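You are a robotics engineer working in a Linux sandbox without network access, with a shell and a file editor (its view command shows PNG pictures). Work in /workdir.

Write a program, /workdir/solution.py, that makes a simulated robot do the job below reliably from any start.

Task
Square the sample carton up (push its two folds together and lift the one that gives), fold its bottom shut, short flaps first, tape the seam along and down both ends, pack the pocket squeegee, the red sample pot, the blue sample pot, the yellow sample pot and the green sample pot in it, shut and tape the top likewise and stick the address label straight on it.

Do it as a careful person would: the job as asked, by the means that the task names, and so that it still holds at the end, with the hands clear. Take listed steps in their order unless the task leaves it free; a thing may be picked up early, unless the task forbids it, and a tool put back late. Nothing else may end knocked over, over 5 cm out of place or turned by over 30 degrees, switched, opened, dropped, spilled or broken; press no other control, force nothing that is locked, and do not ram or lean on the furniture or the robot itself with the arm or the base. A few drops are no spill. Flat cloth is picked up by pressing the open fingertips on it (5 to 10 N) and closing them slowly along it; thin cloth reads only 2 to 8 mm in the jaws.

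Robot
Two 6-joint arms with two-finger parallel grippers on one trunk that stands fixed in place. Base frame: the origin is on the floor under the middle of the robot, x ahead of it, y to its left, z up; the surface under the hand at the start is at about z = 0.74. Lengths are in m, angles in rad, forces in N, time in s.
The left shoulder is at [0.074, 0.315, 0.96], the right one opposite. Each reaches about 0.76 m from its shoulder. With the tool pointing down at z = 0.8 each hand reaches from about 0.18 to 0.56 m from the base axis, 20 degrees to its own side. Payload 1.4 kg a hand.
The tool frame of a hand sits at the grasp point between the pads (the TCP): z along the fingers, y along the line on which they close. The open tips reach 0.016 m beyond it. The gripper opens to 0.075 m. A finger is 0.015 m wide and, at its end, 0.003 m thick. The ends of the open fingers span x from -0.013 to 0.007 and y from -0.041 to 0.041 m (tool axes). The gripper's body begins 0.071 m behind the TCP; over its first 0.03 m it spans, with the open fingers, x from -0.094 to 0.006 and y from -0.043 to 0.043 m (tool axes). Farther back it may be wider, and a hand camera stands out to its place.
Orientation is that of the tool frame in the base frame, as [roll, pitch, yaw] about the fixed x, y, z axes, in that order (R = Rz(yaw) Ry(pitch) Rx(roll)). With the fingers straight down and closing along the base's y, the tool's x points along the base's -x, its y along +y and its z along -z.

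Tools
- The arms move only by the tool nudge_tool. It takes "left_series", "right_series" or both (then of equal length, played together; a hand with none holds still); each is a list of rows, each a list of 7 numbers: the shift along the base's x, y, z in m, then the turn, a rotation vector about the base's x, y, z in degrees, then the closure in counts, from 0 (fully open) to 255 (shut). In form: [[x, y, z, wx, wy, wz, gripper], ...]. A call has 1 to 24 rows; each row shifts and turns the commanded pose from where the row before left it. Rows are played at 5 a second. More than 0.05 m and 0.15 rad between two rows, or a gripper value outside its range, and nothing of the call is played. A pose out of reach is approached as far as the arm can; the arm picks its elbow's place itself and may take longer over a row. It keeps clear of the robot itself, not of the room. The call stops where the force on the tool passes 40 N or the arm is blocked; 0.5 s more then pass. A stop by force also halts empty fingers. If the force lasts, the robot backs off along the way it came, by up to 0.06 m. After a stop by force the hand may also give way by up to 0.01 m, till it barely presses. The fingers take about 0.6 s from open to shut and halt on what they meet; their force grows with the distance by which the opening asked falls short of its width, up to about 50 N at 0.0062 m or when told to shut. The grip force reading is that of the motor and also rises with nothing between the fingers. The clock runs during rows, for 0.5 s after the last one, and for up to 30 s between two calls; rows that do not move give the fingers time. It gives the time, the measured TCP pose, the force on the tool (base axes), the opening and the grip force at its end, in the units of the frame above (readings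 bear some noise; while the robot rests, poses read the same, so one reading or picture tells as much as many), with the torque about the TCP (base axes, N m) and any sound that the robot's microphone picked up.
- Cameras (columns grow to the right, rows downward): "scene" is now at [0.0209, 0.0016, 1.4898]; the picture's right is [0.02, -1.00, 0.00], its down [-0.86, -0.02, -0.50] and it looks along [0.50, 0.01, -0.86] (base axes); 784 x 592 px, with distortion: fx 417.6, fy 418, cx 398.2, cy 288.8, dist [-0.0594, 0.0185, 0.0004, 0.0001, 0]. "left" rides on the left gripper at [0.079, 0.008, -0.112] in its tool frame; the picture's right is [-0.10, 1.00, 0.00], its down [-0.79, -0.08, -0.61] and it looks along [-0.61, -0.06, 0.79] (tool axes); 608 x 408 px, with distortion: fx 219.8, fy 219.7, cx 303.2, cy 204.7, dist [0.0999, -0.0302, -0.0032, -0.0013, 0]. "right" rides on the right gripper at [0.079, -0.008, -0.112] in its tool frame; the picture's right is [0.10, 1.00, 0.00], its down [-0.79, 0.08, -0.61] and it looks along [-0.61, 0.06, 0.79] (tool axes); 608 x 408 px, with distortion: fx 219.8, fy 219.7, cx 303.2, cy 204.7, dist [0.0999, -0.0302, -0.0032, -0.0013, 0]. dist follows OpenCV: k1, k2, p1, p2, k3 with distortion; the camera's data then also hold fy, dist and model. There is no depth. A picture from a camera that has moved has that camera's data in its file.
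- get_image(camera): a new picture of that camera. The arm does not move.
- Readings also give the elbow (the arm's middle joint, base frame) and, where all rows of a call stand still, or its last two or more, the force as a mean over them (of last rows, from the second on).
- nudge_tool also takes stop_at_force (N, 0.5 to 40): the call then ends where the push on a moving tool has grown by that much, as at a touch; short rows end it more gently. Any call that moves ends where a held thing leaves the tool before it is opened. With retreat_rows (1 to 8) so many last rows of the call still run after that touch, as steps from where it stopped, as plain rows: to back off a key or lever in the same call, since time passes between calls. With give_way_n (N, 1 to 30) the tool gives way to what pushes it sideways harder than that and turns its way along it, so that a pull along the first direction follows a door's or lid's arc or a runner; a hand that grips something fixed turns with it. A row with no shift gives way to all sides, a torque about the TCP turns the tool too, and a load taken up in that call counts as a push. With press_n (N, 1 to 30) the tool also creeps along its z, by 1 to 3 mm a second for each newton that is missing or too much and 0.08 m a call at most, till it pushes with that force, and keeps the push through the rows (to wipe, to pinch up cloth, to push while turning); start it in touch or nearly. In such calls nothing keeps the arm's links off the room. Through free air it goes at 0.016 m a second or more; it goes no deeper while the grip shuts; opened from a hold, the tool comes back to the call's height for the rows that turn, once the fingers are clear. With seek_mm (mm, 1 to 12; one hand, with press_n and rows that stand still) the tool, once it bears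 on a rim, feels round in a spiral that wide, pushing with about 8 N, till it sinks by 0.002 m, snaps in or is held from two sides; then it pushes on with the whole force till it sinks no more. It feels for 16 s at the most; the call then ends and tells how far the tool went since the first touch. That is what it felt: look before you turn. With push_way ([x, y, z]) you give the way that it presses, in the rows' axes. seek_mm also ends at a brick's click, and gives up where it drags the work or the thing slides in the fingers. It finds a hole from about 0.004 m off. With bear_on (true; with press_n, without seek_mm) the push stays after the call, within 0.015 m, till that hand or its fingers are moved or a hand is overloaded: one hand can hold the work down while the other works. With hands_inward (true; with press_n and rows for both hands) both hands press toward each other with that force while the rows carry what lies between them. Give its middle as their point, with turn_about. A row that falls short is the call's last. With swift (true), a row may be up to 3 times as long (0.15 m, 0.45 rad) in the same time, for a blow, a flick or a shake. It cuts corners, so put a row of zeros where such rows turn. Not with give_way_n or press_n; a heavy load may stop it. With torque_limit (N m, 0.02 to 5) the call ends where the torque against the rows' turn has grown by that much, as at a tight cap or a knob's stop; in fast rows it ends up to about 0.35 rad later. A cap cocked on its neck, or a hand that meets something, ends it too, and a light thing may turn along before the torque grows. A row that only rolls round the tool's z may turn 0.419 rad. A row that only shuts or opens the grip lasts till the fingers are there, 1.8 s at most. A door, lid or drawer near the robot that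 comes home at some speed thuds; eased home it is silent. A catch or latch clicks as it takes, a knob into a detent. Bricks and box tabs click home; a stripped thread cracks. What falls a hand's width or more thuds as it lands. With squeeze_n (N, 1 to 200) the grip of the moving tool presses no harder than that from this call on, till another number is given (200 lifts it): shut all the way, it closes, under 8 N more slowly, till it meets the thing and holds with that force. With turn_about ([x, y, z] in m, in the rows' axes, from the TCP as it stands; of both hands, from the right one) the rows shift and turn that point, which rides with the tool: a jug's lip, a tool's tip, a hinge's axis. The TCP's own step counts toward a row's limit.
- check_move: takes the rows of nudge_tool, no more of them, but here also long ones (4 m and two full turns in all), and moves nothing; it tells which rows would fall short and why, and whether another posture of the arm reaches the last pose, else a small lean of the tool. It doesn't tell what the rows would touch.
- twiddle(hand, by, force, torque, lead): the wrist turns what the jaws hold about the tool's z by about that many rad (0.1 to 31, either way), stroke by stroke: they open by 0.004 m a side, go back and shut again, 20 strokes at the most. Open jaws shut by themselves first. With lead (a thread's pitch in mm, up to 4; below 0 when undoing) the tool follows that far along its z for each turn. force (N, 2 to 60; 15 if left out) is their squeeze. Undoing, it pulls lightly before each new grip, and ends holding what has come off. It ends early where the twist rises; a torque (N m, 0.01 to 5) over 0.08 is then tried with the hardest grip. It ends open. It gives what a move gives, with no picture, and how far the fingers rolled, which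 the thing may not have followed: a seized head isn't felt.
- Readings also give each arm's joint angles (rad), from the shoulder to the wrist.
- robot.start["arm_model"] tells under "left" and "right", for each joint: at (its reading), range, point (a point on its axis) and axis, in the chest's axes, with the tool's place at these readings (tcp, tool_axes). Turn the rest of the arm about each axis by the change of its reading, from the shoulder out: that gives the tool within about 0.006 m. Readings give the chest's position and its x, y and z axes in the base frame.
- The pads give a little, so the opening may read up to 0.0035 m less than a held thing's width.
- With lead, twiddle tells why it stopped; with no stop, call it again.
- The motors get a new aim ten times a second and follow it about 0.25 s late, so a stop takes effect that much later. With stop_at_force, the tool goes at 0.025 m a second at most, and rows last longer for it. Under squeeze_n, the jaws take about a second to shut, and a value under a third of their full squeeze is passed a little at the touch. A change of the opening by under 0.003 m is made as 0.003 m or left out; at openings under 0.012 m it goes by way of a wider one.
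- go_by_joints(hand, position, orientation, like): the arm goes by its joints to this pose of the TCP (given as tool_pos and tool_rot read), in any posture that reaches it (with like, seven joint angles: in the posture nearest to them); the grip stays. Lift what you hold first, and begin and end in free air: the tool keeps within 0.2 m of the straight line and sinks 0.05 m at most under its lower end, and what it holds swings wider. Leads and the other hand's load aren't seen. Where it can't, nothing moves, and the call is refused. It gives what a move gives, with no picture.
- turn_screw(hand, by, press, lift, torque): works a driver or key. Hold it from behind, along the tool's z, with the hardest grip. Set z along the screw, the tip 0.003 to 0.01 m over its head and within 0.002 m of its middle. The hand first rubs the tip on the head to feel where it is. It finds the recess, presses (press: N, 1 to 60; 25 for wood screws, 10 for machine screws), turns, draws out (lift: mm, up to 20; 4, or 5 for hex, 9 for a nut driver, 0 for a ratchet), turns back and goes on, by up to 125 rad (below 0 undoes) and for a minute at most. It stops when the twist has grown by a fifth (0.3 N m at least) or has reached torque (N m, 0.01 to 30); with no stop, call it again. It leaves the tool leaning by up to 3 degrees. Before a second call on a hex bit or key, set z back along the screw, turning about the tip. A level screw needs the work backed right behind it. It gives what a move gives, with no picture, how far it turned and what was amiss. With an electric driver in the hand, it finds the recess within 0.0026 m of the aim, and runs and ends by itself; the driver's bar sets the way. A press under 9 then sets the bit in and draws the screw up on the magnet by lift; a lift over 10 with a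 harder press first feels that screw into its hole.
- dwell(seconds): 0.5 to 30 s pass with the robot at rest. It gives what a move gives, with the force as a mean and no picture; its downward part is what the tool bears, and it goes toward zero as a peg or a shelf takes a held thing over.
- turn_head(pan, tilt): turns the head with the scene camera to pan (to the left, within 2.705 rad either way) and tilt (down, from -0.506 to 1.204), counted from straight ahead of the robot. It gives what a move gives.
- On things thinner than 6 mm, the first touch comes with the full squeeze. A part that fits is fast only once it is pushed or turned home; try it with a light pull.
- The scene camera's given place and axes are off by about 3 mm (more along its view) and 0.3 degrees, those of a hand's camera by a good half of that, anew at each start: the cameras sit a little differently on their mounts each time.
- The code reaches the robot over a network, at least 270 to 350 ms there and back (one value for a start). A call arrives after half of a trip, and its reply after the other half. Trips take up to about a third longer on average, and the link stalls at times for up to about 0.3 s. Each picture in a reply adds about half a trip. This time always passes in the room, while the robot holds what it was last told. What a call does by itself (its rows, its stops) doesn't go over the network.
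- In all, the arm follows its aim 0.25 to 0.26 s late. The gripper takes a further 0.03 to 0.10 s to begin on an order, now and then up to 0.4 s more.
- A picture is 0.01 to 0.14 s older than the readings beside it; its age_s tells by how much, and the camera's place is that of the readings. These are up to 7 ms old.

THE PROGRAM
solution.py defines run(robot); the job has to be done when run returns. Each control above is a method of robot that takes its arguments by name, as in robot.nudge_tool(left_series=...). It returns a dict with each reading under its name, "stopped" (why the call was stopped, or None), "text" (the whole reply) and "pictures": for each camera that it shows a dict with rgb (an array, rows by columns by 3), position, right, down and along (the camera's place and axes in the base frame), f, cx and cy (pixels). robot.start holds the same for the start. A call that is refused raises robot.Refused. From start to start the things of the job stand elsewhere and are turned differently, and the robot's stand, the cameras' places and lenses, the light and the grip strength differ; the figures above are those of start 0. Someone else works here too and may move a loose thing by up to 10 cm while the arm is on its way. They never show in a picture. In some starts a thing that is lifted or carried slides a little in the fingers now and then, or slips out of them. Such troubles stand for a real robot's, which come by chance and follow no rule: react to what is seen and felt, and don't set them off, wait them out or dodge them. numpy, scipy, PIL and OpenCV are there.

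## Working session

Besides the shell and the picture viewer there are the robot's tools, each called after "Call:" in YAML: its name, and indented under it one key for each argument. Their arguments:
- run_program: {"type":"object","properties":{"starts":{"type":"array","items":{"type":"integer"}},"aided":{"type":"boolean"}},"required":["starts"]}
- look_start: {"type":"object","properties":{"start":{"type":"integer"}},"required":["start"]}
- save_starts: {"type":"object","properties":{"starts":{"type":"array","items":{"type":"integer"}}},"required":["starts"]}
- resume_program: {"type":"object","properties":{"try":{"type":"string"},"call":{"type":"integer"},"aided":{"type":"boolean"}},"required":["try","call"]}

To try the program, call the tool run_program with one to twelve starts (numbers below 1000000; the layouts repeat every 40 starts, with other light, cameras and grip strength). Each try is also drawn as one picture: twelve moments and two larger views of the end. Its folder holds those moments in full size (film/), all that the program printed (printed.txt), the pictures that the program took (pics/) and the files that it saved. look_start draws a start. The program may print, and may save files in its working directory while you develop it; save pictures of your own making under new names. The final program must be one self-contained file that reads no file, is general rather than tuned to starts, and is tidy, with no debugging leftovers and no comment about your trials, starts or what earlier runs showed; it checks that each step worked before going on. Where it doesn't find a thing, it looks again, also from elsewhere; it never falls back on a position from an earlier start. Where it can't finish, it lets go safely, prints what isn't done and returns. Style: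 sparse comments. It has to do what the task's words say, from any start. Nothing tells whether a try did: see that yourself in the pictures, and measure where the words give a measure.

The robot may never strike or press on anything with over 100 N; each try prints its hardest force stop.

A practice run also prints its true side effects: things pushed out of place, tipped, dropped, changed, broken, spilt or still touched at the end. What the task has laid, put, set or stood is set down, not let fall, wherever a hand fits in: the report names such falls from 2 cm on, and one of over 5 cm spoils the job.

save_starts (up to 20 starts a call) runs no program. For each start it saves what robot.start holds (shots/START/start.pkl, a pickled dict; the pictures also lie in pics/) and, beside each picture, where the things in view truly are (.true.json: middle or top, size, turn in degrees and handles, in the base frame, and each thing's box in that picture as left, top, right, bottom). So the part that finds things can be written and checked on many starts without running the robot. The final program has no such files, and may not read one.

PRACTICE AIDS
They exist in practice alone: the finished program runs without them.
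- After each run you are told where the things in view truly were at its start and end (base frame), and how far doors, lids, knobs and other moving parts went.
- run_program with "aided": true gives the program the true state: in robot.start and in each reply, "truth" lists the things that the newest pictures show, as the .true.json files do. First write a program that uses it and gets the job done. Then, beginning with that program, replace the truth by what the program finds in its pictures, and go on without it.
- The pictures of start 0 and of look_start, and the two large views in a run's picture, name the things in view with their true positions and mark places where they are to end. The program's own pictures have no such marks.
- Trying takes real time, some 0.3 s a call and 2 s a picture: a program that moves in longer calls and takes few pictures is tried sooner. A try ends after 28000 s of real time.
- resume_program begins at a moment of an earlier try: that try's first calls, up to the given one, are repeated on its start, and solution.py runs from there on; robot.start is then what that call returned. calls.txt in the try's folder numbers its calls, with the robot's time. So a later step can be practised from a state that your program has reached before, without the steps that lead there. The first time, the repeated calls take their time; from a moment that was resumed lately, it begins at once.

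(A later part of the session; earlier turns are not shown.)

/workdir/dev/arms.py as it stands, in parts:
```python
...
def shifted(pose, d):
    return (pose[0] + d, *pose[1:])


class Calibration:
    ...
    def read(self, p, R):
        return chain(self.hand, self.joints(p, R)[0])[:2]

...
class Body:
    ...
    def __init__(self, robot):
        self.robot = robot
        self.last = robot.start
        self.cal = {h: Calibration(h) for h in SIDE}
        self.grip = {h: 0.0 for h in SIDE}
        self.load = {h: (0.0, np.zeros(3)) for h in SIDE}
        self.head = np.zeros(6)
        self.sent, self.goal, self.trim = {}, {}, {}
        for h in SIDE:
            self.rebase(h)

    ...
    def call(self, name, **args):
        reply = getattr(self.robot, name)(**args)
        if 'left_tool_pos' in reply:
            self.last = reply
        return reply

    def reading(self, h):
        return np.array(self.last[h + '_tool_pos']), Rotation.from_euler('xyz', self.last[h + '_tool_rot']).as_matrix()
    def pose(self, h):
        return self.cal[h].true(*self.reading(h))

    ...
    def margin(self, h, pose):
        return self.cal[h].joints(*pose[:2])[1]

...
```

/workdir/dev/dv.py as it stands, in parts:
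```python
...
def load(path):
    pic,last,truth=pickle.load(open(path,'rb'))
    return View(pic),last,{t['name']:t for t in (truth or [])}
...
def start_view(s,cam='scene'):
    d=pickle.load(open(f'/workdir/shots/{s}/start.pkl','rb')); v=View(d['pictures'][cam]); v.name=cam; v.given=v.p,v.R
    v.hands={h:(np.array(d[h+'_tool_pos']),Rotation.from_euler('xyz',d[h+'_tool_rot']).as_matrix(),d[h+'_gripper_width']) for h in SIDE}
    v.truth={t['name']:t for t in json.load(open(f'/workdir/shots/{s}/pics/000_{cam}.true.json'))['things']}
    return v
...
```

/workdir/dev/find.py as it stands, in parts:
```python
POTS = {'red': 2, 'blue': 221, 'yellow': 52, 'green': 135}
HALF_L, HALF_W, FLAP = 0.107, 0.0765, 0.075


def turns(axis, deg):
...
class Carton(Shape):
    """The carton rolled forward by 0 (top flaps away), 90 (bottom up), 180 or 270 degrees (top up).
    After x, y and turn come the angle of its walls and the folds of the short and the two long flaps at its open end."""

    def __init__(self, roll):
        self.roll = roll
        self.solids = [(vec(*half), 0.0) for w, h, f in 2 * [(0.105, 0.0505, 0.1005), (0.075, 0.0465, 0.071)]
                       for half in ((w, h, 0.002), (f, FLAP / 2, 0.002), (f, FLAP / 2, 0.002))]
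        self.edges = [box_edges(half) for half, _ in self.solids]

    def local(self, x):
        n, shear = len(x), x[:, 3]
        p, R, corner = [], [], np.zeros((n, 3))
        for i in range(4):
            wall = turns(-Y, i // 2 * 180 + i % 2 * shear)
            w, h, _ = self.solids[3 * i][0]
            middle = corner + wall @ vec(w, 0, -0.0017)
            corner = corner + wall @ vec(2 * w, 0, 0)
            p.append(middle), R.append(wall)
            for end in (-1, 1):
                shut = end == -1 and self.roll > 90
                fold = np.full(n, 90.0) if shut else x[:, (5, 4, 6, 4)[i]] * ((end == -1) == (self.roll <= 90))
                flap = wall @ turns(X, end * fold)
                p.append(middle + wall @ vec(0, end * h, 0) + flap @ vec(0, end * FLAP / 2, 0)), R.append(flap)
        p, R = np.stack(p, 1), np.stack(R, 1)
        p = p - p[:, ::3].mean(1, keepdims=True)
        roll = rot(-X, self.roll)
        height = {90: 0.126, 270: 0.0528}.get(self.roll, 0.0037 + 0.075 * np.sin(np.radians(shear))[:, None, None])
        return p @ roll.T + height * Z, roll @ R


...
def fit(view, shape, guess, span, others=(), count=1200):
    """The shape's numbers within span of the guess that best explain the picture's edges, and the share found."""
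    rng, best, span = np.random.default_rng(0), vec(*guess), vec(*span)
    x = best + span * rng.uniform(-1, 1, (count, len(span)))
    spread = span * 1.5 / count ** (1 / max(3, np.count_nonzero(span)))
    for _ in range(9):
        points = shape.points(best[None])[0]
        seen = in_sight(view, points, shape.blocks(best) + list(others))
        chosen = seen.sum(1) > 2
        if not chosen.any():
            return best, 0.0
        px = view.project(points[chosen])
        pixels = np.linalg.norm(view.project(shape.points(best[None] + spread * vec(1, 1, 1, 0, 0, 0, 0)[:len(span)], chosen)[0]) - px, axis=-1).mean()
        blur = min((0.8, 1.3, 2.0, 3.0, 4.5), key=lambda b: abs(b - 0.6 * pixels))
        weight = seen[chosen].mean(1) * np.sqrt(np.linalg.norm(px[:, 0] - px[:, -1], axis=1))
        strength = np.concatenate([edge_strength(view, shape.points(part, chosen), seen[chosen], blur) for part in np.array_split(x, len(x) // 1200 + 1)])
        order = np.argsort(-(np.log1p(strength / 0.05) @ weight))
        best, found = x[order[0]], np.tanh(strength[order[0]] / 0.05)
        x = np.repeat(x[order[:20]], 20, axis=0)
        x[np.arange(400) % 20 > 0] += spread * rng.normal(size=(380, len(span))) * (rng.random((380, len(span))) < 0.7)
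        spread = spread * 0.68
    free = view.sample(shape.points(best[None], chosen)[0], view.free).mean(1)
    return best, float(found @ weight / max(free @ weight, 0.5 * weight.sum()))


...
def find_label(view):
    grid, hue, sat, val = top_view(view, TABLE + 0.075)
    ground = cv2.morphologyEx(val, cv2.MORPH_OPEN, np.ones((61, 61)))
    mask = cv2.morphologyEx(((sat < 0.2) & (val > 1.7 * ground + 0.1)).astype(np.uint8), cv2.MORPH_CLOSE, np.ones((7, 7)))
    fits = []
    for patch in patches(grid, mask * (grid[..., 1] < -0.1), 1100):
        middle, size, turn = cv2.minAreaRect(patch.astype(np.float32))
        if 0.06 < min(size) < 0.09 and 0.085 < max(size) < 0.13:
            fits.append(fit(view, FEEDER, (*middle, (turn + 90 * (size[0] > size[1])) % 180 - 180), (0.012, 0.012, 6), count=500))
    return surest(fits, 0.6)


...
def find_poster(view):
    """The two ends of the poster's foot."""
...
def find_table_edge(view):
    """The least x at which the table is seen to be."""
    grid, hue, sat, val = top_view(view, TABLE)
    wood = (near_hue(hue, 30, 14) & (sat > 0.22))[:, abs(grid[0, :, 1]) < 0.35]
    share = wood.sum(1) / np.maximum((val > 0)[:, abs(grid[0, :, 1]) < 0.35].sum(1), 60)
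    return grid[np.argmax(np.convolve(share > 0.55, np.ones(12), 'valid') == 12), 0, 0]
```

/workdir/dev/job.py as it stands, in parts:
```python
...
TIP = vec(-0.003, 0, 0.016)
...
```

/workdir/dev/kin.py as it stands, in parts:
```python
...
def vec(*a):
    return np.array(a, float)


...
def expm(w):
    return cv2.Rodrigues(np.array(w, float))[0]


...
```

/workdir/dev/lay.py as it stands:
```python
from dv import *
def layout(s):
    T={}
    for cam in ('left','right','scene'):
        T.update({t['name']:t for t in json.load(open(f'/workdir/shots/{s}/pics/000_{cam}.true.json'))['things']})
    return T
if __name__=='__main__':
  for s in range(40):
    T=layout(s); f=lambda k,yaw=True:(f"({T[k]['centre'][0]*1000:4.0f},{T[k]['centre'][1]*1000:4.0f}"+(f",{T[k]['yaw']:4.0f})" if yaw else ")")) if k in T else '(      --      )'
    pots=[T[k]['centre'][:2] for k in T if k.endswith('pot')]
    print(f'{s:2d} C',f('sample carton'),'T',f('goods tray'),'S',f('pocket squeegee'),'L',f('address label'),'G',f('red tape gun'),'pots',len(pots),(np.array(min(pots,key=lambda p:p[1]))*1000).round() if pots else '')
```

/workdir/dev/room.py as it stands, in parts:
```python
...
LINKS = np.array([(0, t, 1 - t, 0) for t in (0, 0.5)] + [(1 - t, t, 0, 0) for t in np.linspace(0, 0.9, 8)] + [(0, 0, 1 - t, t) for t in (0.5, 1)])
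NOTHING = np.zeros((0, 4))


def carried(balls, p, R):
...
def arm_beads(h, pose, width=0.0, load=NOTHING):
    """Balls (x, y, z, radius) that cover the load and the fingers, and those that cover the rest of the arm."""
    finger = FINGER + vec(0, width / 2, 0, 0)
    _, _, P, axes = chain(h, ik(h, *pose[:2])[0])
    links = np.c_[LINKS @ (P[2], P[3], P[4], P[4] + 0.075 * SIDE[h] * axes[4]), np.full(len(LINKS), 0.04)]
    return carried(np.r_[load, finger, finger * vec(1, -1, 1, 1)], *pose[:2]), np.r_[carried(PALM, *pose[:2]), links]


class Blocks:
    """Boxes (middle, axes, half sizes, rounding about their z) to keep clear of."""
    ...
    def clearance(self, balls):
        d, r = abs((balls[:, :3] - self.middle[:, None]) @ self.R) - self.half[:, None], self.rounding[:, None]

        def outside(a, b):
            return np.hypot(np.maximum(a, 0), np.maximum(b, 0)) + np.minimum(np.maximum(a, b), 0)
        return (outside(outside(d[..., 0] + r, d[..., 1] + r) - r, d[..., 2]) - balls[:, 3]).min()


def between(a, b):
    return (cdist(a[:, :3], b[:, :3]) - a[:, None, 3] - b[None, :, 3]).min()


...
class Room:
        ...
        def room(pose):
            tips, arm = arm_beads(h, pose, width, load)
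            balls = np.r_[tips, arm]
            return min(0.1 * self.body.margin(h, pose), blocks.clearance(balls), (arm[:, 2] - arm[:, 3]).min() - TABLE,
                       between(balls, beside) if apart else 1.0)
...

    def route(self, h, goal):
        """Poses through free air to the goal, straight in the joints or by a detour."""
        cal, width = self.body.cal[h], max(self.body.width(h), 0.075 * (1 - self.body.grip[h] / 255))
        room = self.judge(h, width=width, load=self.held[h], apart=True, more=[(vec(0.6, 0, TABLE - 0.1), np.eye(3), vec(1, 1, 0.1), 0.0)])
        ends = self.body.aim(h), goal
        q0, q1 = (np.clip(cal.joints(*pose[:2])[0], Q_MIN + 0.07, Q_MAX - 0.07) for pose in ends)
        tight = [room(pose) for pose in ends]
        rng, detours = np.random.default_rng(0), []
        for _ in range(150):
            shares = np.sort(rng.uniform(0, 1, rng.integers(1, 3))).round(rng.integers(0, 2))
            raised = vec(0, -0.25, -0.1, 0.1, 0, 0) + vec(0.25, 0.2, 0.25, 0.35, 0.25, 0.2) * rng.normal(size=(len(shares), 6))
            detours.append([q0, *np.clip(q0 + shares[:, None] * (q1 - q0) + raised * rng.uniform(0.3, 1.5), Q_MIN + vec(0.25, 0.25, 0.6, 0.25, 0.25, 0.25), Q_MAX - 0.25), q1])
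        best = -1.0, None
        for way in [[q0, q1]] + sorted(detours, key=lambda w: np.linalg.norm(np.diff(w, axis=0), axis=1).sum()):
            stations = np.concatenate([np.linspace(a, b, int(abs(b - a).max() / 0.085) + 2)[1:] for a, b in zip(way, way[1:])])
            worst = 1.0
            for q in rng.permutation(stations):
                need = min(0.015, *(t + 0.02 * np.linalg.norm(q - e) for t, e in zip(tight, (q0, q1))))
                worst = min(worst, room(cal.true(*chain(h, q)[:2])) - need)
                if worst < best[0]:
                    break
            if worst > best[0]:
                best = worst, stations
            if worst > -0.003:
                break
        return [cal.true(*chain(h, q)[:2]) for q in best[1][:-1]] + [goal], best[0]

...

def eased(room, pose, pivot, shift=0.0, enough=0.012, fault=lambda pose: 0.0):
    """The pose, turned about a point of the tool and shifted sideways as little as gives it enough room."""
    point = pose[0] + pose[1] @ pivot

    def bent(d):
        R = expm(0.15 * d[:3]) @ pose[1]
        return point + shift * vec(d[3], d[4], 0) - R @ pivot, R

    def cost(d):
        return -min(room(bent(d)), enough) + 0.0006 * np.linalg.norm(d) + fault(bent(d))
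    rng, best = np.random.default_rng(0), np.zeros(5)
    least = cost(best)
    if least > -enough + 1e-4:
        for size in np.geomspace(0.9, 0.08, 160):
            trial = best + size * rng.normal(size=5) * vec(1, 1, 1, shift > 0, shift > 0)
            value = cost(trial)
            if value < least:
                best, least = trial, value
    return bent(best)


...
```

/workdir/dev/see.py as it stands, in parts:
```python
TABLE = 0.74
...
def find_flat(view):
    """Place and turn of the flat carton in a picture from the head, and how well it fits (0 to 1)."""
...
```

```bash
cd /workdir/runs; for r in 012 013 014 017 018 019; do echo "== $r"; cut -c1-235 ${r}_start16/log.txt | head -34; done; cat /workdir/dev/e9.py
```

```text
== 012
#34 t=83.0 press | l [267. 520. 988.] lag [-1.  0. -2.] [-0.1  0.4 -0.4] F [-0. -0.  0.] w 75.0 | r [414. -89. 767.] lag [ 2.  1. 16.] [ 0.3 -0.3  0.2] F [-1. -1.  6.] w 75.0
#35 t=85.3 slid | l [267. 520. 988.] lag [-1.  0. -2.] [-0.1  0.4 -0.4] F [ 0. -0. -1.] w 75.0 | r [358. -84. 770.] lag [41. 11. 19.] [ 2.1 -8.3  0.3] F [6. 2. 8.] w 74.8
#36 t=87.2 slid | l [267. 520. 988.] lag [-1.  0. -2.] [-0.1  0.4 -0.4] F [-0. -0. -1.] w 75.0 | r [325. -87. 770.] lag [48. 18. 19.] [ 3.8 -9.9  0.1] F [5. 0. 9.] w 74.8
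#37 t=88.4 slid | l [267. 520. 988.] lag [-1.  0. -2.] [-0.1  0.4 -0.4] F [ 0. -0. -1.] w 75.0 | r [321. -89. 771.] lag [51. 23. 20.] [  4.6 -10.8   0.2] F [ 4.  2. 10.] w 74.7
#38 t=89.5 slid | l [267. 520. 988.] lag [-1.  0. -2.] [-0.1  0.4 -0.4] F [-0. -0. -1.] w 75.0 | r [318. -91. 771.] lag [51. 26. 20.] [  5.  -11.1   0.1] F [5. 3. 9.] w 74.7
    {'back wall': 178.0, 'back bottom flap': 0.0, 'back top flap': 0.0} {'red tape gun': ([0.407, -0.555, 0.769], 7.0, 0)}
[ 0.3197 -0.0313 -1.6351]
KEEP slid at call 42 t=96.4
0.7690621951753571 0.8886876804444865 0.7250807278055302
#50 t=108.5 down | l [314.  91. 753.] lag [-0.  1.  2.] [0.1 0.4 0.1] F [-1.  2.  4.] w 0.0 | r [ 280. -301.  765.] lag [ 1. -1.  5.] [ 0.1  0.3 -0.1] F [-2.  0.  3.] w 29.8
#51 t=110.5 under | l [316.  86. 753.] lag [2. 2. 3.] [-0.1 -0.3 -0.1] F [0. 1. 1.] w 0.0 | r [ 288. -282.  764.] lag [  7. -12.   4.] [-1.3 -0.6 -1.1] F [ 2. -8.  6.] w 29.8
    {'right wall': 2.0, 'left wall': 2.0, 'back wall': 178.0, 'right bottom flap': -0.0, 'left bottom flap': 0.0, 'right top flap': -0.0, 'left top flap': 0.0, 'back bottom flap': 0.0} {'sample carton': ([0.329, -0.03, 0.742], -94.0, 0
KEEP under at call 53 t=110.5
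#54 t=113.2 th 20 | l [316.  87. 753.] lag [2. 2. 3.] [-0.1 -0.3 -0.1] F [ 1. -0.  2.] w 0.0 | r [ 289. -265.  798.] lag [  7. -11.  -7.] [-2.1 -1.6 -0.5] F [ 3. -5. -2.] w 30.0
    {'right wall': 2.0, 'left wall': 2.0, 'back wall': 178.0, 'right bottom flap': -0.0, 'left bottom flap': 0.0, 'right top flap': -0.0, 'back bottom flap': 0.0, 'left top flap': 0.0} {'sample carton': ([0.329, -0.025, 0.754], -94.0, 
#56 t=115.6 th 45 | l [316.  86. 753.] lag [2. 2. 3.] [-0.1 -0.3 -0.1] F [0. 1. 2.] w 0.0 | r [ 288. -221.  842.] lag [ 3. -4. -3.] [-1.3 -0.5 -0.1] F [ 2. -3. -2.] w 29.8
    {'right wall': 2.0, 'back wall': 178.0, 'right bottom flap': -0.0, 'left wall': 2.0, 'back bottom flap': 0.0, 'right top flap': -0.0, 'left bottom flap': 0.0, 'left top flap': 0.0} {'sample carton': ([0.328, -0.021, 0.774], -93.0, 
#58 t=118.0 th 70 | l [316.  87. 753.] lag [2. 2. 3.] [-0.1 -0.3 -0.1] F [-0.  2.  2.] w 0.0 | r [ 289. -183.  873.] lag [  1. -11.  -1.] [-1.9  0.1 -1.1] F [ -0. -12.   4.] w 30.1
    {'right wall': 2.0, 'back wall': 178.0, 'right bottom flap': -0.0, 'left wall': 2.0, 'back bottom flap': 0.0, 'right top flap': -0.0, 'left bottom flap': 0.0, 'back top flap': 0.0} {'sample carton': ([0.328, -0.016, 0.787], -93.0, 
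  #60 nudge_tool stopped in row 4 (right hand): the force on the tool passed its limit at 41 N (the readings are from after the stop); the commanded pose is now the measured one ['stops so far: 1, the hardest at 41 N', 'stopped in row 
#60 t=120.8 th 90 | l [317.  94. 753.] lag [3. 9. 3.] [0.9 0.2 1.1] F [0. 1. 1.] w 0.0 | r [ 298. -173.  885.] lag [0. 0. 0.] [0. 0. 0.] F [-1. -2.  0.] w 29.0
    {'right wall': 2.0, 'back wall': 178.0, 'right bottom flap': -0.0, 'left wall': 2.0, 'back bottom flap': 0.0, 'right top flap': -0.0, 'back top flap': 0.0, 'left bottom flap': 0.0} {'sample carton': ([0.329, -0.006, 0.792], -92.0, 
KEEP square at call 61 t=120.8
  #62 nudge_tool None ['stops so far: 1, the hardest at 41 N']
#62 t=124.4 back | l [318.  99. 754.] lag [ 4. 15.  3.] [1.5 0.3 1.4] F [1. 3. 2.] w 0.0 | r [ 286. -212.  845.] lag [ 1.  5. -1.] [ 0.5  0.  -0. ] F [-1.  1.  1.] w 28.6
    {'right wall': 2.1, 'back wall': 177.9, 'right bottom flap': -0.0, 'left wall': 2.1, 'back bottom flap': 0.0, 'right top flap': -0.0, 'left bottom flap': 0.0, 'back top flap': 0.0} {'sample carton': ([0.328, -0.015, 0.775], -93.0, 
== 013
#55 t=115.7 up | l [316.  86. 753.] lag [2. 1. 3.] [-0.1 -0.3 -0.1] F [-1. -0.  2.] w 0.0 | r [ 303. -247.  816.] lag [ 2. -7. -5.] [-1.6 -0.6  0.2] F [ 1. -2. -1.] w 75.0
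    bb=0 bt=0 bw=178 Fb=0 Ft=0 lb=0 lt=0 lw=2
#57 t=119.7 L 0.37 | l [316.  86. 753.] lag [2. 1. 3.] [-0.1 -0.3 -0.1] F [-0.  1.  2.] w 0.0 | r [ 306. -192.  855.] lag [ 1. -2. -4.] [-0.7  0.3 -0.2] F [ 1. -1. -2.] w 75.0
    bb=0 bt=0 bw=178 Fb=0 Ft=0 lb=0 lt=0 lw=2
#59 t=122.1 L 0.355 | l [316.  87. 753.] lag [2. 2. 3.] [-0.1 -0.2  0.1] F [-0.  2.  3.] w 0.0 | r [ 311. -190.  848.] lag [  5. -14.  -6.] [-3.1 -0.2 -1.3] F [  1. -10.   2.] w 75.0
    bb=0 bt=0 bw=178 Fb=0 Ft=0 lb=0 lt=0 lw=2
#61 t=124.2 L 0.345 | l [316.  88. 753.] lag [2. 3. 3.] [0.2 0.1 0.6] F [1. 3. 3.] w 0.0 | r [ 315. -190.  838.] lag [  9. -23. -12.] [-5.9 -1.1 -2.2] F [  0. -14.   4.] w 75.0
    bb=0 bt=0 bw=178 Fb=0 Ft=0 lb=0 lt=0 lw=2
#63 t=126.4 L 0.335 | l [316.  89. 753.] lag [2. 4. 2.] [0.4 0.4 1. ] F [1. 5. 4.] w 0.0 | r [ 321. -189.  832.] lag [ 14. -32. -15.] [-8.2 -2.5 -2.9] F [  0. -18.   4.] w 75.0
    bb=0 bt=0 bw=178 Fb=0 Ft=0 lb=0 lt=0 lw=2
#65 t=128.6 L 0.325 | l [317.  92. 753.] lag [2. 7. 3.] [0.9 0.5 1.2] F [1. 5. 4.] w 0.0 | r [ 320. -169.  833.] lag [ 12. -21. -10.] [-6.7 -2.5 -1.6] F [ -0. -11.   3.] w 75.0
    bb=0 bt=0 bw=143.3 Fb=0 lb=0 lt=0 lw=36.7 rb=-0 ('carton', [0.339, -0.019, 0.746], -91.0, 2)
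#67 t=130.8 L 0.315 | l [317.  92. 753.] lag [3. 7. 3.] [0.9 0.5 1.1] F [1. 6. 5.] w 0.0 | r [ 318. -167.  826.] lag [ 10. -29. -14.] [-7.3 -2.2 -2.1] F [ -2. -18.   6.] w 75.1
    bb=0 bt=0 bw=140.5 Fb=0 Ft=0.1 lb=0 lt=0 lw=39.5 rb=-0 ('carton', [0.338, -0.019, 0.742], -92.0, 0)
#69 t=133.1 L 0.305 | l [317.  94. 753.] lag [3. 9. 2.] [1.  0.3 1. ] F [0. 7. 7.] w 0.0 | r [ 317. -165.  826.] lag [  8. -36. -11.] [-7.  -1.8 -2.5] F [ -2. -27.  11.] w 75.1
    bb=0 bt=0 bw=140.5 Fb=0 lb=0 lt=0 lw=39.5 rb=-0 ('carton', [0.338, -0.017, 0.742], -92.0, 0)
== 014
#66 t=131.1 out | l [317.  92. 753.] lag [2. 7. 3.] [0.8 0.5 1.1] F [0. 5. 4.] w 0.0 | r [ 318. -218.  850.] lag [-0.  0. -2.] [-0.7 -0.2  0.1] F [-2.  0.  0.] w 75.0
    bb=0 bt=0 bw=160.9 lb=0 lw=19.1 rb=-0 rt=-0 rw=19.1 ('carton', [0.34, -0.025, 0.756], -91.0, 8)
#68 t=134.1 th 70 | l [317.  92. 753.] lag [2. 7. 3.] [0.8 0.5 1.1] F [0. 4. 4.] w 0.0 | r [ 322. -159.  898.] lag [ 2. -3. -4.] [-1.  -0.1 -0.4] F [ 2. -4. -1.] w 75.0
    bb=0 bt=0 bw=161.3 lb=0 lw=18.7 rb=-0 rt=-0 rw=18.7 ('carton', [0.341, -0.013, 0.778], -90.0, 20)
    bb=0 bt=0 bw=163.1 lb=0 lw=16.9 rb=-0 rt=-0 rw=16.9 ('carton', [0.34, -0.026, 0.759], -91.0, 10)
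KEEP sq70 at call 71 t=137.0
#72 t=140.4 th 90 | l [317.  92. 753.] lag [2. 7. 3.] [0.9 0.5 1.2] F [1. 4. 5.] w 0.0 | r [ 323. -149.  887.] lag [  1. -36. -22.] [-10.5   1.6  -3.8] F [  2. -17.   3.] w 75.0
    bb=0 bt=0 bw=146.1 lb=0 lw=34 rb=-0 rt=-0 rw=34 ('carton', [0.34, -0.016, 0.769], -91.0, 15)
    bb=0 bt=0 bw=162.9 lb=0 lw=17.1 rb=-0 rt=-0 rw=17.1 ('carton', [0.34, -0.019, 0.77], -91.0, 16)
KEEP sq90 at call 75 t=143.4
#76 t=146.6 th 105 | l [317.  94. 753.] lag [3. 9. 2.] [0.9 0.5 1.1] F [1. 7. 7.] w 0.0 | r [ 323. -142.  876.] lag [ -0. -61. -29.] [-14.6   2.3  -5.1] F [ -1. -33.  12.] w 75.1
    bb=0 bt=0 bw=138.1 lb=0 lw=41.9 rb=-0 rt=-0 rw=41.9 ('carton', [0.34, -0.016, 0.762], -91.0, 11)
    bb=0 bt=0 bw=159.1 lb=0 lw=20.9 rb=-0 rt=-0 rw=20.9 ('carton', [0.34, -0.012, 0.776], -91.0, 19)
KEEP sq105 at call 79 t=149.6
  #80 nudge_tool ['stopped in row 8 (right hand): the force on the tool passed its limit at 50 N (the readings are from after the stop); the commanded pose is now the measured one']
#80 t=152.4 th 120 | l [318.  98. 754.] lag [ 3. 13.  3.] [1.5 0.3 1.1] F [1. 2. 4.] w 0.0 | r [ 317. -151.  873.] lag [0. 0. 0.] [0. 0. 0.] F [-3. -4.  0.] w 75.0
    bb=0 bt=0 bw=146.2 lb=0 lw=33.8 rb=-0 rt=-0 rw=33.8 ('carton', [0.339, -0.012, 0.765], -92.0, 13)
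  #82 nudge_tool ['stopped in row 6 (right hand): the force on the tool passed its limit at 46 N (the readings are from after the stop); the commanded pose is now the measured one']
    bb=0 bt=0 bw=151.3 lb=0 lw=28.7 rb=-0 rt=-0 rw=28.7 ('carton', [0.341, 0.008, 0.765], -93.0, 13)
KEEP sq120 at call 83 t=155.0
  #84 dwell 
    bb=0 bt=0 bw=150.3 lb=0 lw=29.7 rb=-0 rt=-0 rw=29.7 ('carton', [0.342, 0.007, 0.764], -92.0, 12)
== 017
    bb=0 bt=0 bw=117.6 Fb=0.4 lb=0 lt=1.4 lw=62.4 rb=-0 rw=62.4 ('carton', [0.336, -0.162, 0.749], -90.0, 4)
#93 t=180.1 120 | l [326. -41. 751.] lag [3. 1. 4.] [-0.3 -0.3 -0.1] F [-0.  2.  2.] w 0.0 | r [ 305. -213.  856.] lag [ -6. -23.   1.] [-4.7  1.3 -0. ] F [ 2. -6.  2.] w 0.0
    bb=0 bt=0 bw=54.7 Fb=0.4 lb=0 lt=1.4 lw=125.3 rb=-0 rw=125.3 ('carton', [0.331, -0.167, 0.747], -93.0, 3)
#96 t=184.9 120 alone | l [322. 110. 888.] lag [-1. -0. -3.] [0.3 0.4 0.1] F [ 1. -1. -1.] w 0.0 | r [ 312. -202.  852.] lag [ 1. -8.  4.] [-1.3 -0.3 -0.2] F [-0. -2.  3.] w 0.0
    bb=0 bw=61.3 Fb=0.4 lb=0 lt=1.3 lw=118.7 rb=-0 rt=-0 rw=118.7 ('carton', [0.334, -0.142, 0.742], -91.0, 0)
KEEP alone at call 97 t=184.9
#98 t=187.9 th 150 | l [322. 110. 888.] lag [-1. -0. -3.] [0.3 0.4 0.1] F [ 1. -0. -1.] w 0.0 | r [ 313. -148.  803.] lag [ 2. -6.  2.] [-1.1 -0.2 -0.3] F [-1. -1.  3.] w 0.0
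    bb=0 bw=52.9 Fb=0.4 lb=0 lt=1.2 lw=127.1 rb=-0 rt=-0 rw=127.1 ('carton', [0.334, -0.071, 0.742], -92.0, 0)
#100 t=193.5 th 162 | l [322. 110. 889.] lag [-1. -0. -2.] [0.  0.5 0.1] F [-1.  1. -1.] w 0.0 | r [ 314. -136.  778.] lag [ 3. -8.  6.] [-1.3 -0.4 -0.3] F [-1. -2.  3.] w 0.0
    bb=0 bt=0 bw=60.1 lb=0 lw=119.9 rb=-0 rt=-0 rw=119.9 ('carton', [0.336, -0.037, 0.742], -92.0, 0)
    bb=0 bt=0 bw=60.2 lb=0 lt=1.2 lw=119.8 rw=119.8 ('carton', [0.335, -0.037, 0.742], -92.0, 0)
KEEP sq at call 105 t=203.0
== 018
#100 t=192.0 handed | l [336. -54. 891.] lag [ 0. -2.  6.] [-0.2 -0.1  0.2] F [ 2. -1.  4.] w 0.0 | r [ 310. -344.  943.] lag [ 1. -0. -4.] [ 0.   0.5 -0. ] F [-0.  1. -2.] w 0.0
    bb=0 bt=0 bw=59 lb=0 lt=1.3 lw=121 rb=-0 rt=-0 rw=121 ('carton', [0.334, -0.146, 0.742], -91.0, 0)
#102 t=195.4 th 150 | l [337. -15. 864.] lag [  0. -19.  35.] [-6.2  1.3 -0.2] F [ 2. -0. 13.] w 0.0 | r [ 310. -344.  943.] lag [ 2. -0. -4.] [-0.   0.4 -0. ] F [ 0.  0. -1.] w 0.0
    bb=0 bt=0 bw=45 Fb=0.4 lb=0 lt=1.3 lw=135 rw=135 ('carton', [0.334, -0.145, 0.749], -91.0, 4)
KEEP at150 at call 104 t=198.8
    bb=0 bt=0 bw=66.9 Fb=0.4 lb=0 lt=1.3 lw=113.1 rb=-0 rt=-0 rw=113.1 ('carton', [0.334, -0.146, 0.742], -91.0, 0)
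#106 t=204.1 th 160 | l [336.  17. 809.] lag [-1.  1.  3.] [-0.6  1.6  0.3] F [ 1. -0.  1.] w 0.0 | r [ 310. -344.  943.] lag [ 2. -0. -4.] [-0.   0.4 -0. ] F [ 0. -0. -1.] w 0.0
    bb=0 bt=0 bw=45.9 lb=0 lt=1.1 lw=134.1 rb=-0.1 rw=134.1 ('carton', [0.335, -0.166, 0.818], -91.0, 46)
KEEP at160 at call 108 t=209.2
    bb=0 bt=0 bw=79.7 Ft=0.8 lt=1.1 lw=100.3 rb=-0.1 rt=-0.1 rw=100.3 ('carton', [0.325, -0.219, 0.846], -95.0, 79)
    bb=0 bt=0 bw=79.7 Fb=0.4 Ft=0.8 lb=0 lt=1.1 lw=100.3 rb=-0.1 rt=-0.1 rw=100.3 ('carton', [0.32, -0.245, 0.843], -98.0, 73)
KEEP sq at call 111 t=212.0
== 019
    bb=0 bt=0 bw=45 Fb=0.4 lb=0 lt=1.3 lw=135 rw=135 ('carton', [0.334, -0.146, 0.742], -91.0, 0)
    bb=0 bt=0 bw=87.3 Fb=0.4 lb=0 lt=1.3 lw=92.7 rb=-0 rt=-0 rw=92.7 ('carton', [0.334, -0.146, 0.742], -91.0, 0)
    bb=0 bt=0 bw=87.3 Fb=0.4 lb=0 lt=1.3 lw=92.7 rb=-0 rt=-0 rw=92.7 ('carton', [0.334, -0.146, 0.742], -91.0, 0)
KEEP sq at call 110 t=244.2
hinge -0.007065967606446416 0.1538334812442955
#115 t=254.0 flap 30 | l [363. -51. 909.] lag [-3. -2.  2.] [-0.2  0.9 -0. ] F [-0. -1.  2.] w 0.0 | r [ 229. -123.  896.] lag [ 6. 14. 14.] [ 4.  -1.  -0.3] F [-4.  1.  8.] w 0.0
    bb=12.1 bt=0 bw=72.8 Fb=1.9 lb=-1.2 lt=1.3 lw=107.2 rb=-0 rt=-0 rw=107.2 ('carton', [0.331, -0.147, 0.743], -94.0, 2)
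    bb=1.6 bt=0 bw=77.7 Fb=1.3 lb=-1.2 lt=1.3 lw=102.3 rb=-0 rt=-0 rw=102.3 ('carton', [0.331, -0.147, 0.742], -94.0, 0)
#119 t=260.0 flap 60 | l [364. -51. 909.] lag [-2. -2.  3.] [-0.3  0.6 -0. ] F [ 1. -1.  1.] w 0.0 | r [ 245. -128.  868.] lag [ 3. 10.  5.] [ 2.7  0.1 -0.5] F [1. 2. 3.] w 0.0
    bb=4 bt=0 bw=46.7 Fb=1.3 lb=-1.3 lt=1.3 lw=133.3 rb=-0 rw=133.3 ('carton', [0.348, -0.199, 0.743], -89.0, 1)
    bb=1.6 bt=0 bw=87.3 Fb=1.3 lb=-1.3 lt=1.3 lw=92.7 rb=-0 rw=92.7 ('carton', [0.345, -0.203, 0.742], -88.0, 0)


def run(robot):
    b, m = resume_raw(robot, '012_start16', 'under', '013_start16', 65, right=0.0)
    o, C = vec(0.338, -0.019, TABLE), rot(Z, -92)
    U, V = C[:, 0], C[:, 1]
    at = lambda u, v, w: o + C @ vec(u, v, w)
    p, R = b.pose('right')
    b.move(right=[(p + 0.03 * U - 0.02 * Z, R), (p + 0.1 * U - 0.035 * Z, R), (p + 0.11 * U + 0.0 * Z, R)], step=0.012)
    def left(u, w, tilt):
        RL = frame(np.sin(np.radians(tilt)) * U - np.cos(np.radians(tilt)) * Z, -V)
        return at(u, -0.01, w) - RL @ vec(-0.003, 0, 0.016), RL
    b.move(right=(at(0.33, -0.01, 0.14), frame(-Z, -V)))
    b.move(left=left(-0.105, 0.002, 32)); b.move(left=left(-0.04, 0.002, 32), step=0.01)
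    b.look(); angles(b)
    o, C = carton_truth(b); U, V = C[:, 0], C[:, 1]
    b.move(left=[left(-0.112, 0.004, 48), left(-0.108, -0.004, 48)], step=0.01)
    b.jaws(right=0, rows=1)
    RR = frame(-Z, -V)
    def fold(th, deep=0.0):
        t = np.radians(th)
        f = at(0.105 + 0.152 * np.cos(t), -0.025, 0.004 + 0.152 * np.sin(t))
        d = unit(at(-0.105, -0.025, 0) - f)
        return f + deep * d - 0.014 * Z + 0.014 * U, RR
    b.move(right=fold(17, -0.03)); b.move(right=fold(17, -0.01))
    tell(b, 'ready'); b.look(); angles(b)
    keep(b, 'ready', o=o, C=C)
    last = 20
    for top in (40, 65, 90, 105, 120):
        ok = b.move(right=[fold(a, 0.02) for a in range(last, top + 1, 5)], step=0.01)
        last = top
        tell(b, f'th {top}'); b.look(); angles(b)
        if not ok: return
    b.move(right=[fold(a, -0.01) for a in range(120, 59, -5)], step=0.015)
    b.look(); angles(b)
    keep(b, 'sq', o=o, C=C)
    b.call('dwell', seconds=10); b.look(); angles(b)
```

```bash
cd /workdir/dev; mkdir -p old; mv e[0-9]*.py k[0-9]*.py t[0-9].py cal[0-9].py cal1.pkl core0.py geo.py Q.npy job.py gun.py old/ ; cp dbg.py old/dbg.py
python3 - <<'E'
import re
s=open('find.py').read()
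s=s.replace("After x, y and turn come the angle of its walls and the folds of the short and the two long flaps at its open end.","After x, y and turn come the angle of its walls and the folds of the front, right, back and left flap at its open end.")
s=s.replace("x[:, (5, 4, 6, 4)[i]] * ((end","x[:, 4 + i] * ((end")
s=s.replace("spread * vec(1, 1, 1, 0, 0, 0, 0)[:len(span)]","spread * (np.arange(len(span)) < 3)")
s=s.replace("""        height = {90: 0.126, 270: 0.0528}.get(self.roll, 0.0037 + 0.075 * np.sin(np.radians(shear))[:, None, None])
""","""        height = MIDDLE[self.roll] if self.roll else 0.0037 + 0.075 * np.sin(np.radians(shear))[:, None, None]
""")
s=s.replace("HALF_L, HALF_W, FLAP = 0.107, 0.0765, 0.075\n","HALF_L, HALF_W, FLAP = 0.107, 0.0765, 0.075\nMIDDLE = {0: 0.0785, 90: 0.126, 180: 0.0785, 270: 0.0528}\n")
s=s.replace("mask * (grid[..., 1] < -0.1), 1100","mask * (grid[..., 1] < -0.2), 1100")
open('find.py','w').write(s)
s=open('room.py').read()
a=s.index("def eased(")
s=s[:a]+'''def climb(worth, start, scale, rounds=150, enough=np.inf):
    """The numbers near start that are worth the most."""
    rng, best = np.random.default_rng(0), vec(*start)
    most = worth(best)
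    for size in np.geomspace(1.0, 0.06, rounds):
        if most > enough:
            break
        trial = best + size * vec(*scale) * rng.normal(size=len(best)) * (rng.random(len(best)) < 0.75)
        value = worth(trial)
        if value > most:
            best, most = trial, value
    return best


def eased(room, pose, pivot, shift=0.0, enough=0.012):
    """The pose, turned about a point of the tool and shifted sideways as little as gives it enough room."""
    point = pose[0] + pose[1] @ pivot

    def bent(d):
        R = expm(0.15 * d[:3]) @ pose[1]
        return point + shift * vec(d[3], d[4], 0) - R @ pivot, R
    return bent(climb(lambda d: min(room(bent(d)), enough) - 0.0006 * np.linalg.norm(d), np.zeros(5), np.ones(5), 130, enough - 1e-4))


def way_up(room, pose, height, pivot=TIP, step=0.028):
    """Poses that lead up from this one, bent as far as the reach and the things around ask."""
    way, count = [pose[:2]], int(np.ceil(height / step))
    for k in range(count):
        way.append(eased(room, shifted(way[-1], height / count * Z), pivot, 0.005, min(0.014, room(pose) + 0.003 * (k + 1))))
    return way
'''
s=s.replace("NOTHING = np.zeros((0, 4))\n","NOTHING = np.zeros((0, 4))\nTIP = vec(-0.003, 0, 0.016)\n")
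s=s.replace('''    def route(self, h, goal):''','''    def spare(self, stations, skip=('carton',), more=()):
        """The least room that the hands have at these stations; a station gives each a pose, an opening and a load."""
        blocks, least = Blocks(self.blocks(skip) + list(more)), 1.0
        for station in stations:
            arms = []
            for h, (pose, *rest) in station.items():
                tips, arm = arm_beads(h, pose, *rest)
                arms.append(np.r_[tips, arm])
                least = min(least, 0.1 * self.body.margin(h, pose), blocks.clearance(arms[-1]), (arm[:, 2] - arm[:, 3]).min() - TABLE)
            if len(arms) == 2:
                least = min(least, between(*arms) + 0.004)
        return least

    def route(self, h, goal):''')
open('room.py','w').write(s)
s=open('arms.py').read()
s=s.replace("""            self.last = reply
        return reply""","""            self.last = reply
        self.heard += ' '.join(line for line in reply['text'].split('\\n') if 'heard' in line)
        return reply""")
s=s.replace("        self.head = np.zeros(6)\n","        self.head, self.heard = np.zeros(6), ''\n")
open('arms.py','w').write(s)
E
grep -h "heard" /workdir/runs/040_start16/log.txt | head -5; grep -h "stopped\|leant" /workdir/runs/04[2-4]_start16/log.txt | head -4
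cat > f4.py <<'E'
from dv import *
from lay import layout
out={}
for s in range(40):
    v=start_view(s); T=layout(s); po=find_poster(v); e=find_table_edge(v); fl=find_flat(v)
    out[s]=po,e,fl
    print(s,None if po is None else (po.ravel()*1000).round(),round(e,3),(fl[0]*[1000,1000,57.3]).round(),round(fl[1],2))
pickle.dump(out,open('f4.pkl','wb'))
E
python3 f4.py
```

```text
  #222 nudge_tool ['heard: rip']
  #223 nudge_tool ['heard: rip']
  #224 nudge_tool ['heard: rip']
  #225 nudge_tool ['heard: rip']
  #226 nudge_tool ['heard: rip']
  #276 nudge_tool ['the right wrist leant on something, up to 18 N', 'stopped in row 4 (right hand): the arm was blocked (hand on something outside); the commanded pose is now the measured one']
  #279 nudge_tool ['the right wrist leant on something, up to 22 N']
  #280 nudge_tool ['the right wrist leant on something, up to 30 N', 'stopped in row 1 (right hand): the arm was blocked (hand on something outside); the commanded pose is now the measured one']
0 None 0.212 [ 381.  -42. -111.] 0.68
1 [ 628. -218.  529.  192.] 0.218 [ 385.   78. -105.] 0.93
2 [ 587. -236.  549.  174.] 0.214 [ 347.   10. -102.] 0.78
3 None 0.286 [452. -38. -97.] 0.41
4 None 0.216 [ 403.  -67. -123.] 0.62
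5 None 0.282 [593. 332. -55.] 0.48
6 [682. -52. 642. 132.] 0.286 [433. 193. -94.] 0.39
7 [692.  48. 677. 238.] 0.238 [491.  41. -79.] 0.46
8 None 0.314 [459. 320. -89.] 0.53
9 None 0.282 [413. 245. -89.] 0.36
10 None 0.274 [446.  31. -94.] 0.45
11 None 0.232 [420. -65. -86.] 0.54
12 None 0.214 [344. -25. -81.] 0.72
13 None 0.212 [349. -85. -91.] 0.63
14 [ 719. -380.  746.   36.] 0.282 [ 468. -145.  -75.] 1.0
15 None 0.214 [ 432. -100.  -76.] 0.54
16 None 0.214 [400. -33. -86.] 0.54
17 None 0.278 [ 481.   82. -108.] 0.47
18 [ 706. -324.  732.   88.] 0.284 [ 479.  -74. -104.] 1.0
19 None 0.214 [ 355.  -53. -110.] 0.35
20 None 0.286 [ 519.   85. -114.] 0.37
21 [ 711. -410.  665.    4.] 0.236 [ 426. -109.  -60.] 1.0
22 None 0.312 [456. 328. -89.] 0.43
23 None 0.214 [ 348. -106.  -79.] 0.53
24 [ 543. -260.  614.  158.] 0.214 [ 419.  -28. -105.] 1.0
25 [637. -88. 650. 110.] 0.214 [368. -64. -92.] 0.78
26 [ 709. -188.  708.   40.] 0.284 [ 439. -190.  -96.] 0.67
27 None 0.238 [ 418.   77. -111.] 0.72
28 [ 741. -114.  733.   86.] 0.282 [ 499.  -69. -129.] 0.75
29 [ 685. -122.  749.   70.] 0.232 [ 432. -150. -112.] 0.56
30 [ 622. -234.  668.  178.] 0.214 [ 364.  -74. -100.] 0.9
31 [ 673. -264.  641.  160.] 0.214 [377.  -5. -89.] 0.8
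32 None 0.214 [ 334.    4. -101.] 0.31
33 None 0.216 [344.  68. -63.] 0.4
34 [ 641. -234.  712.  160.] 0.284 [440. -63. -71.] 0.98
35 None 0.234 [479.  13. -89.] 0.52
36 None 0.214 [355. -83. -63.] 0.6
37 [ 650. -410.  602.   12.] 0.216 [ 427.  -77. -134.] 0.88
38 [ 611. -220.  611.  190.] 0.216 [394.  60. -90.] 0.99
39 None 0.286 [412. 328. -89.] 0.51
```

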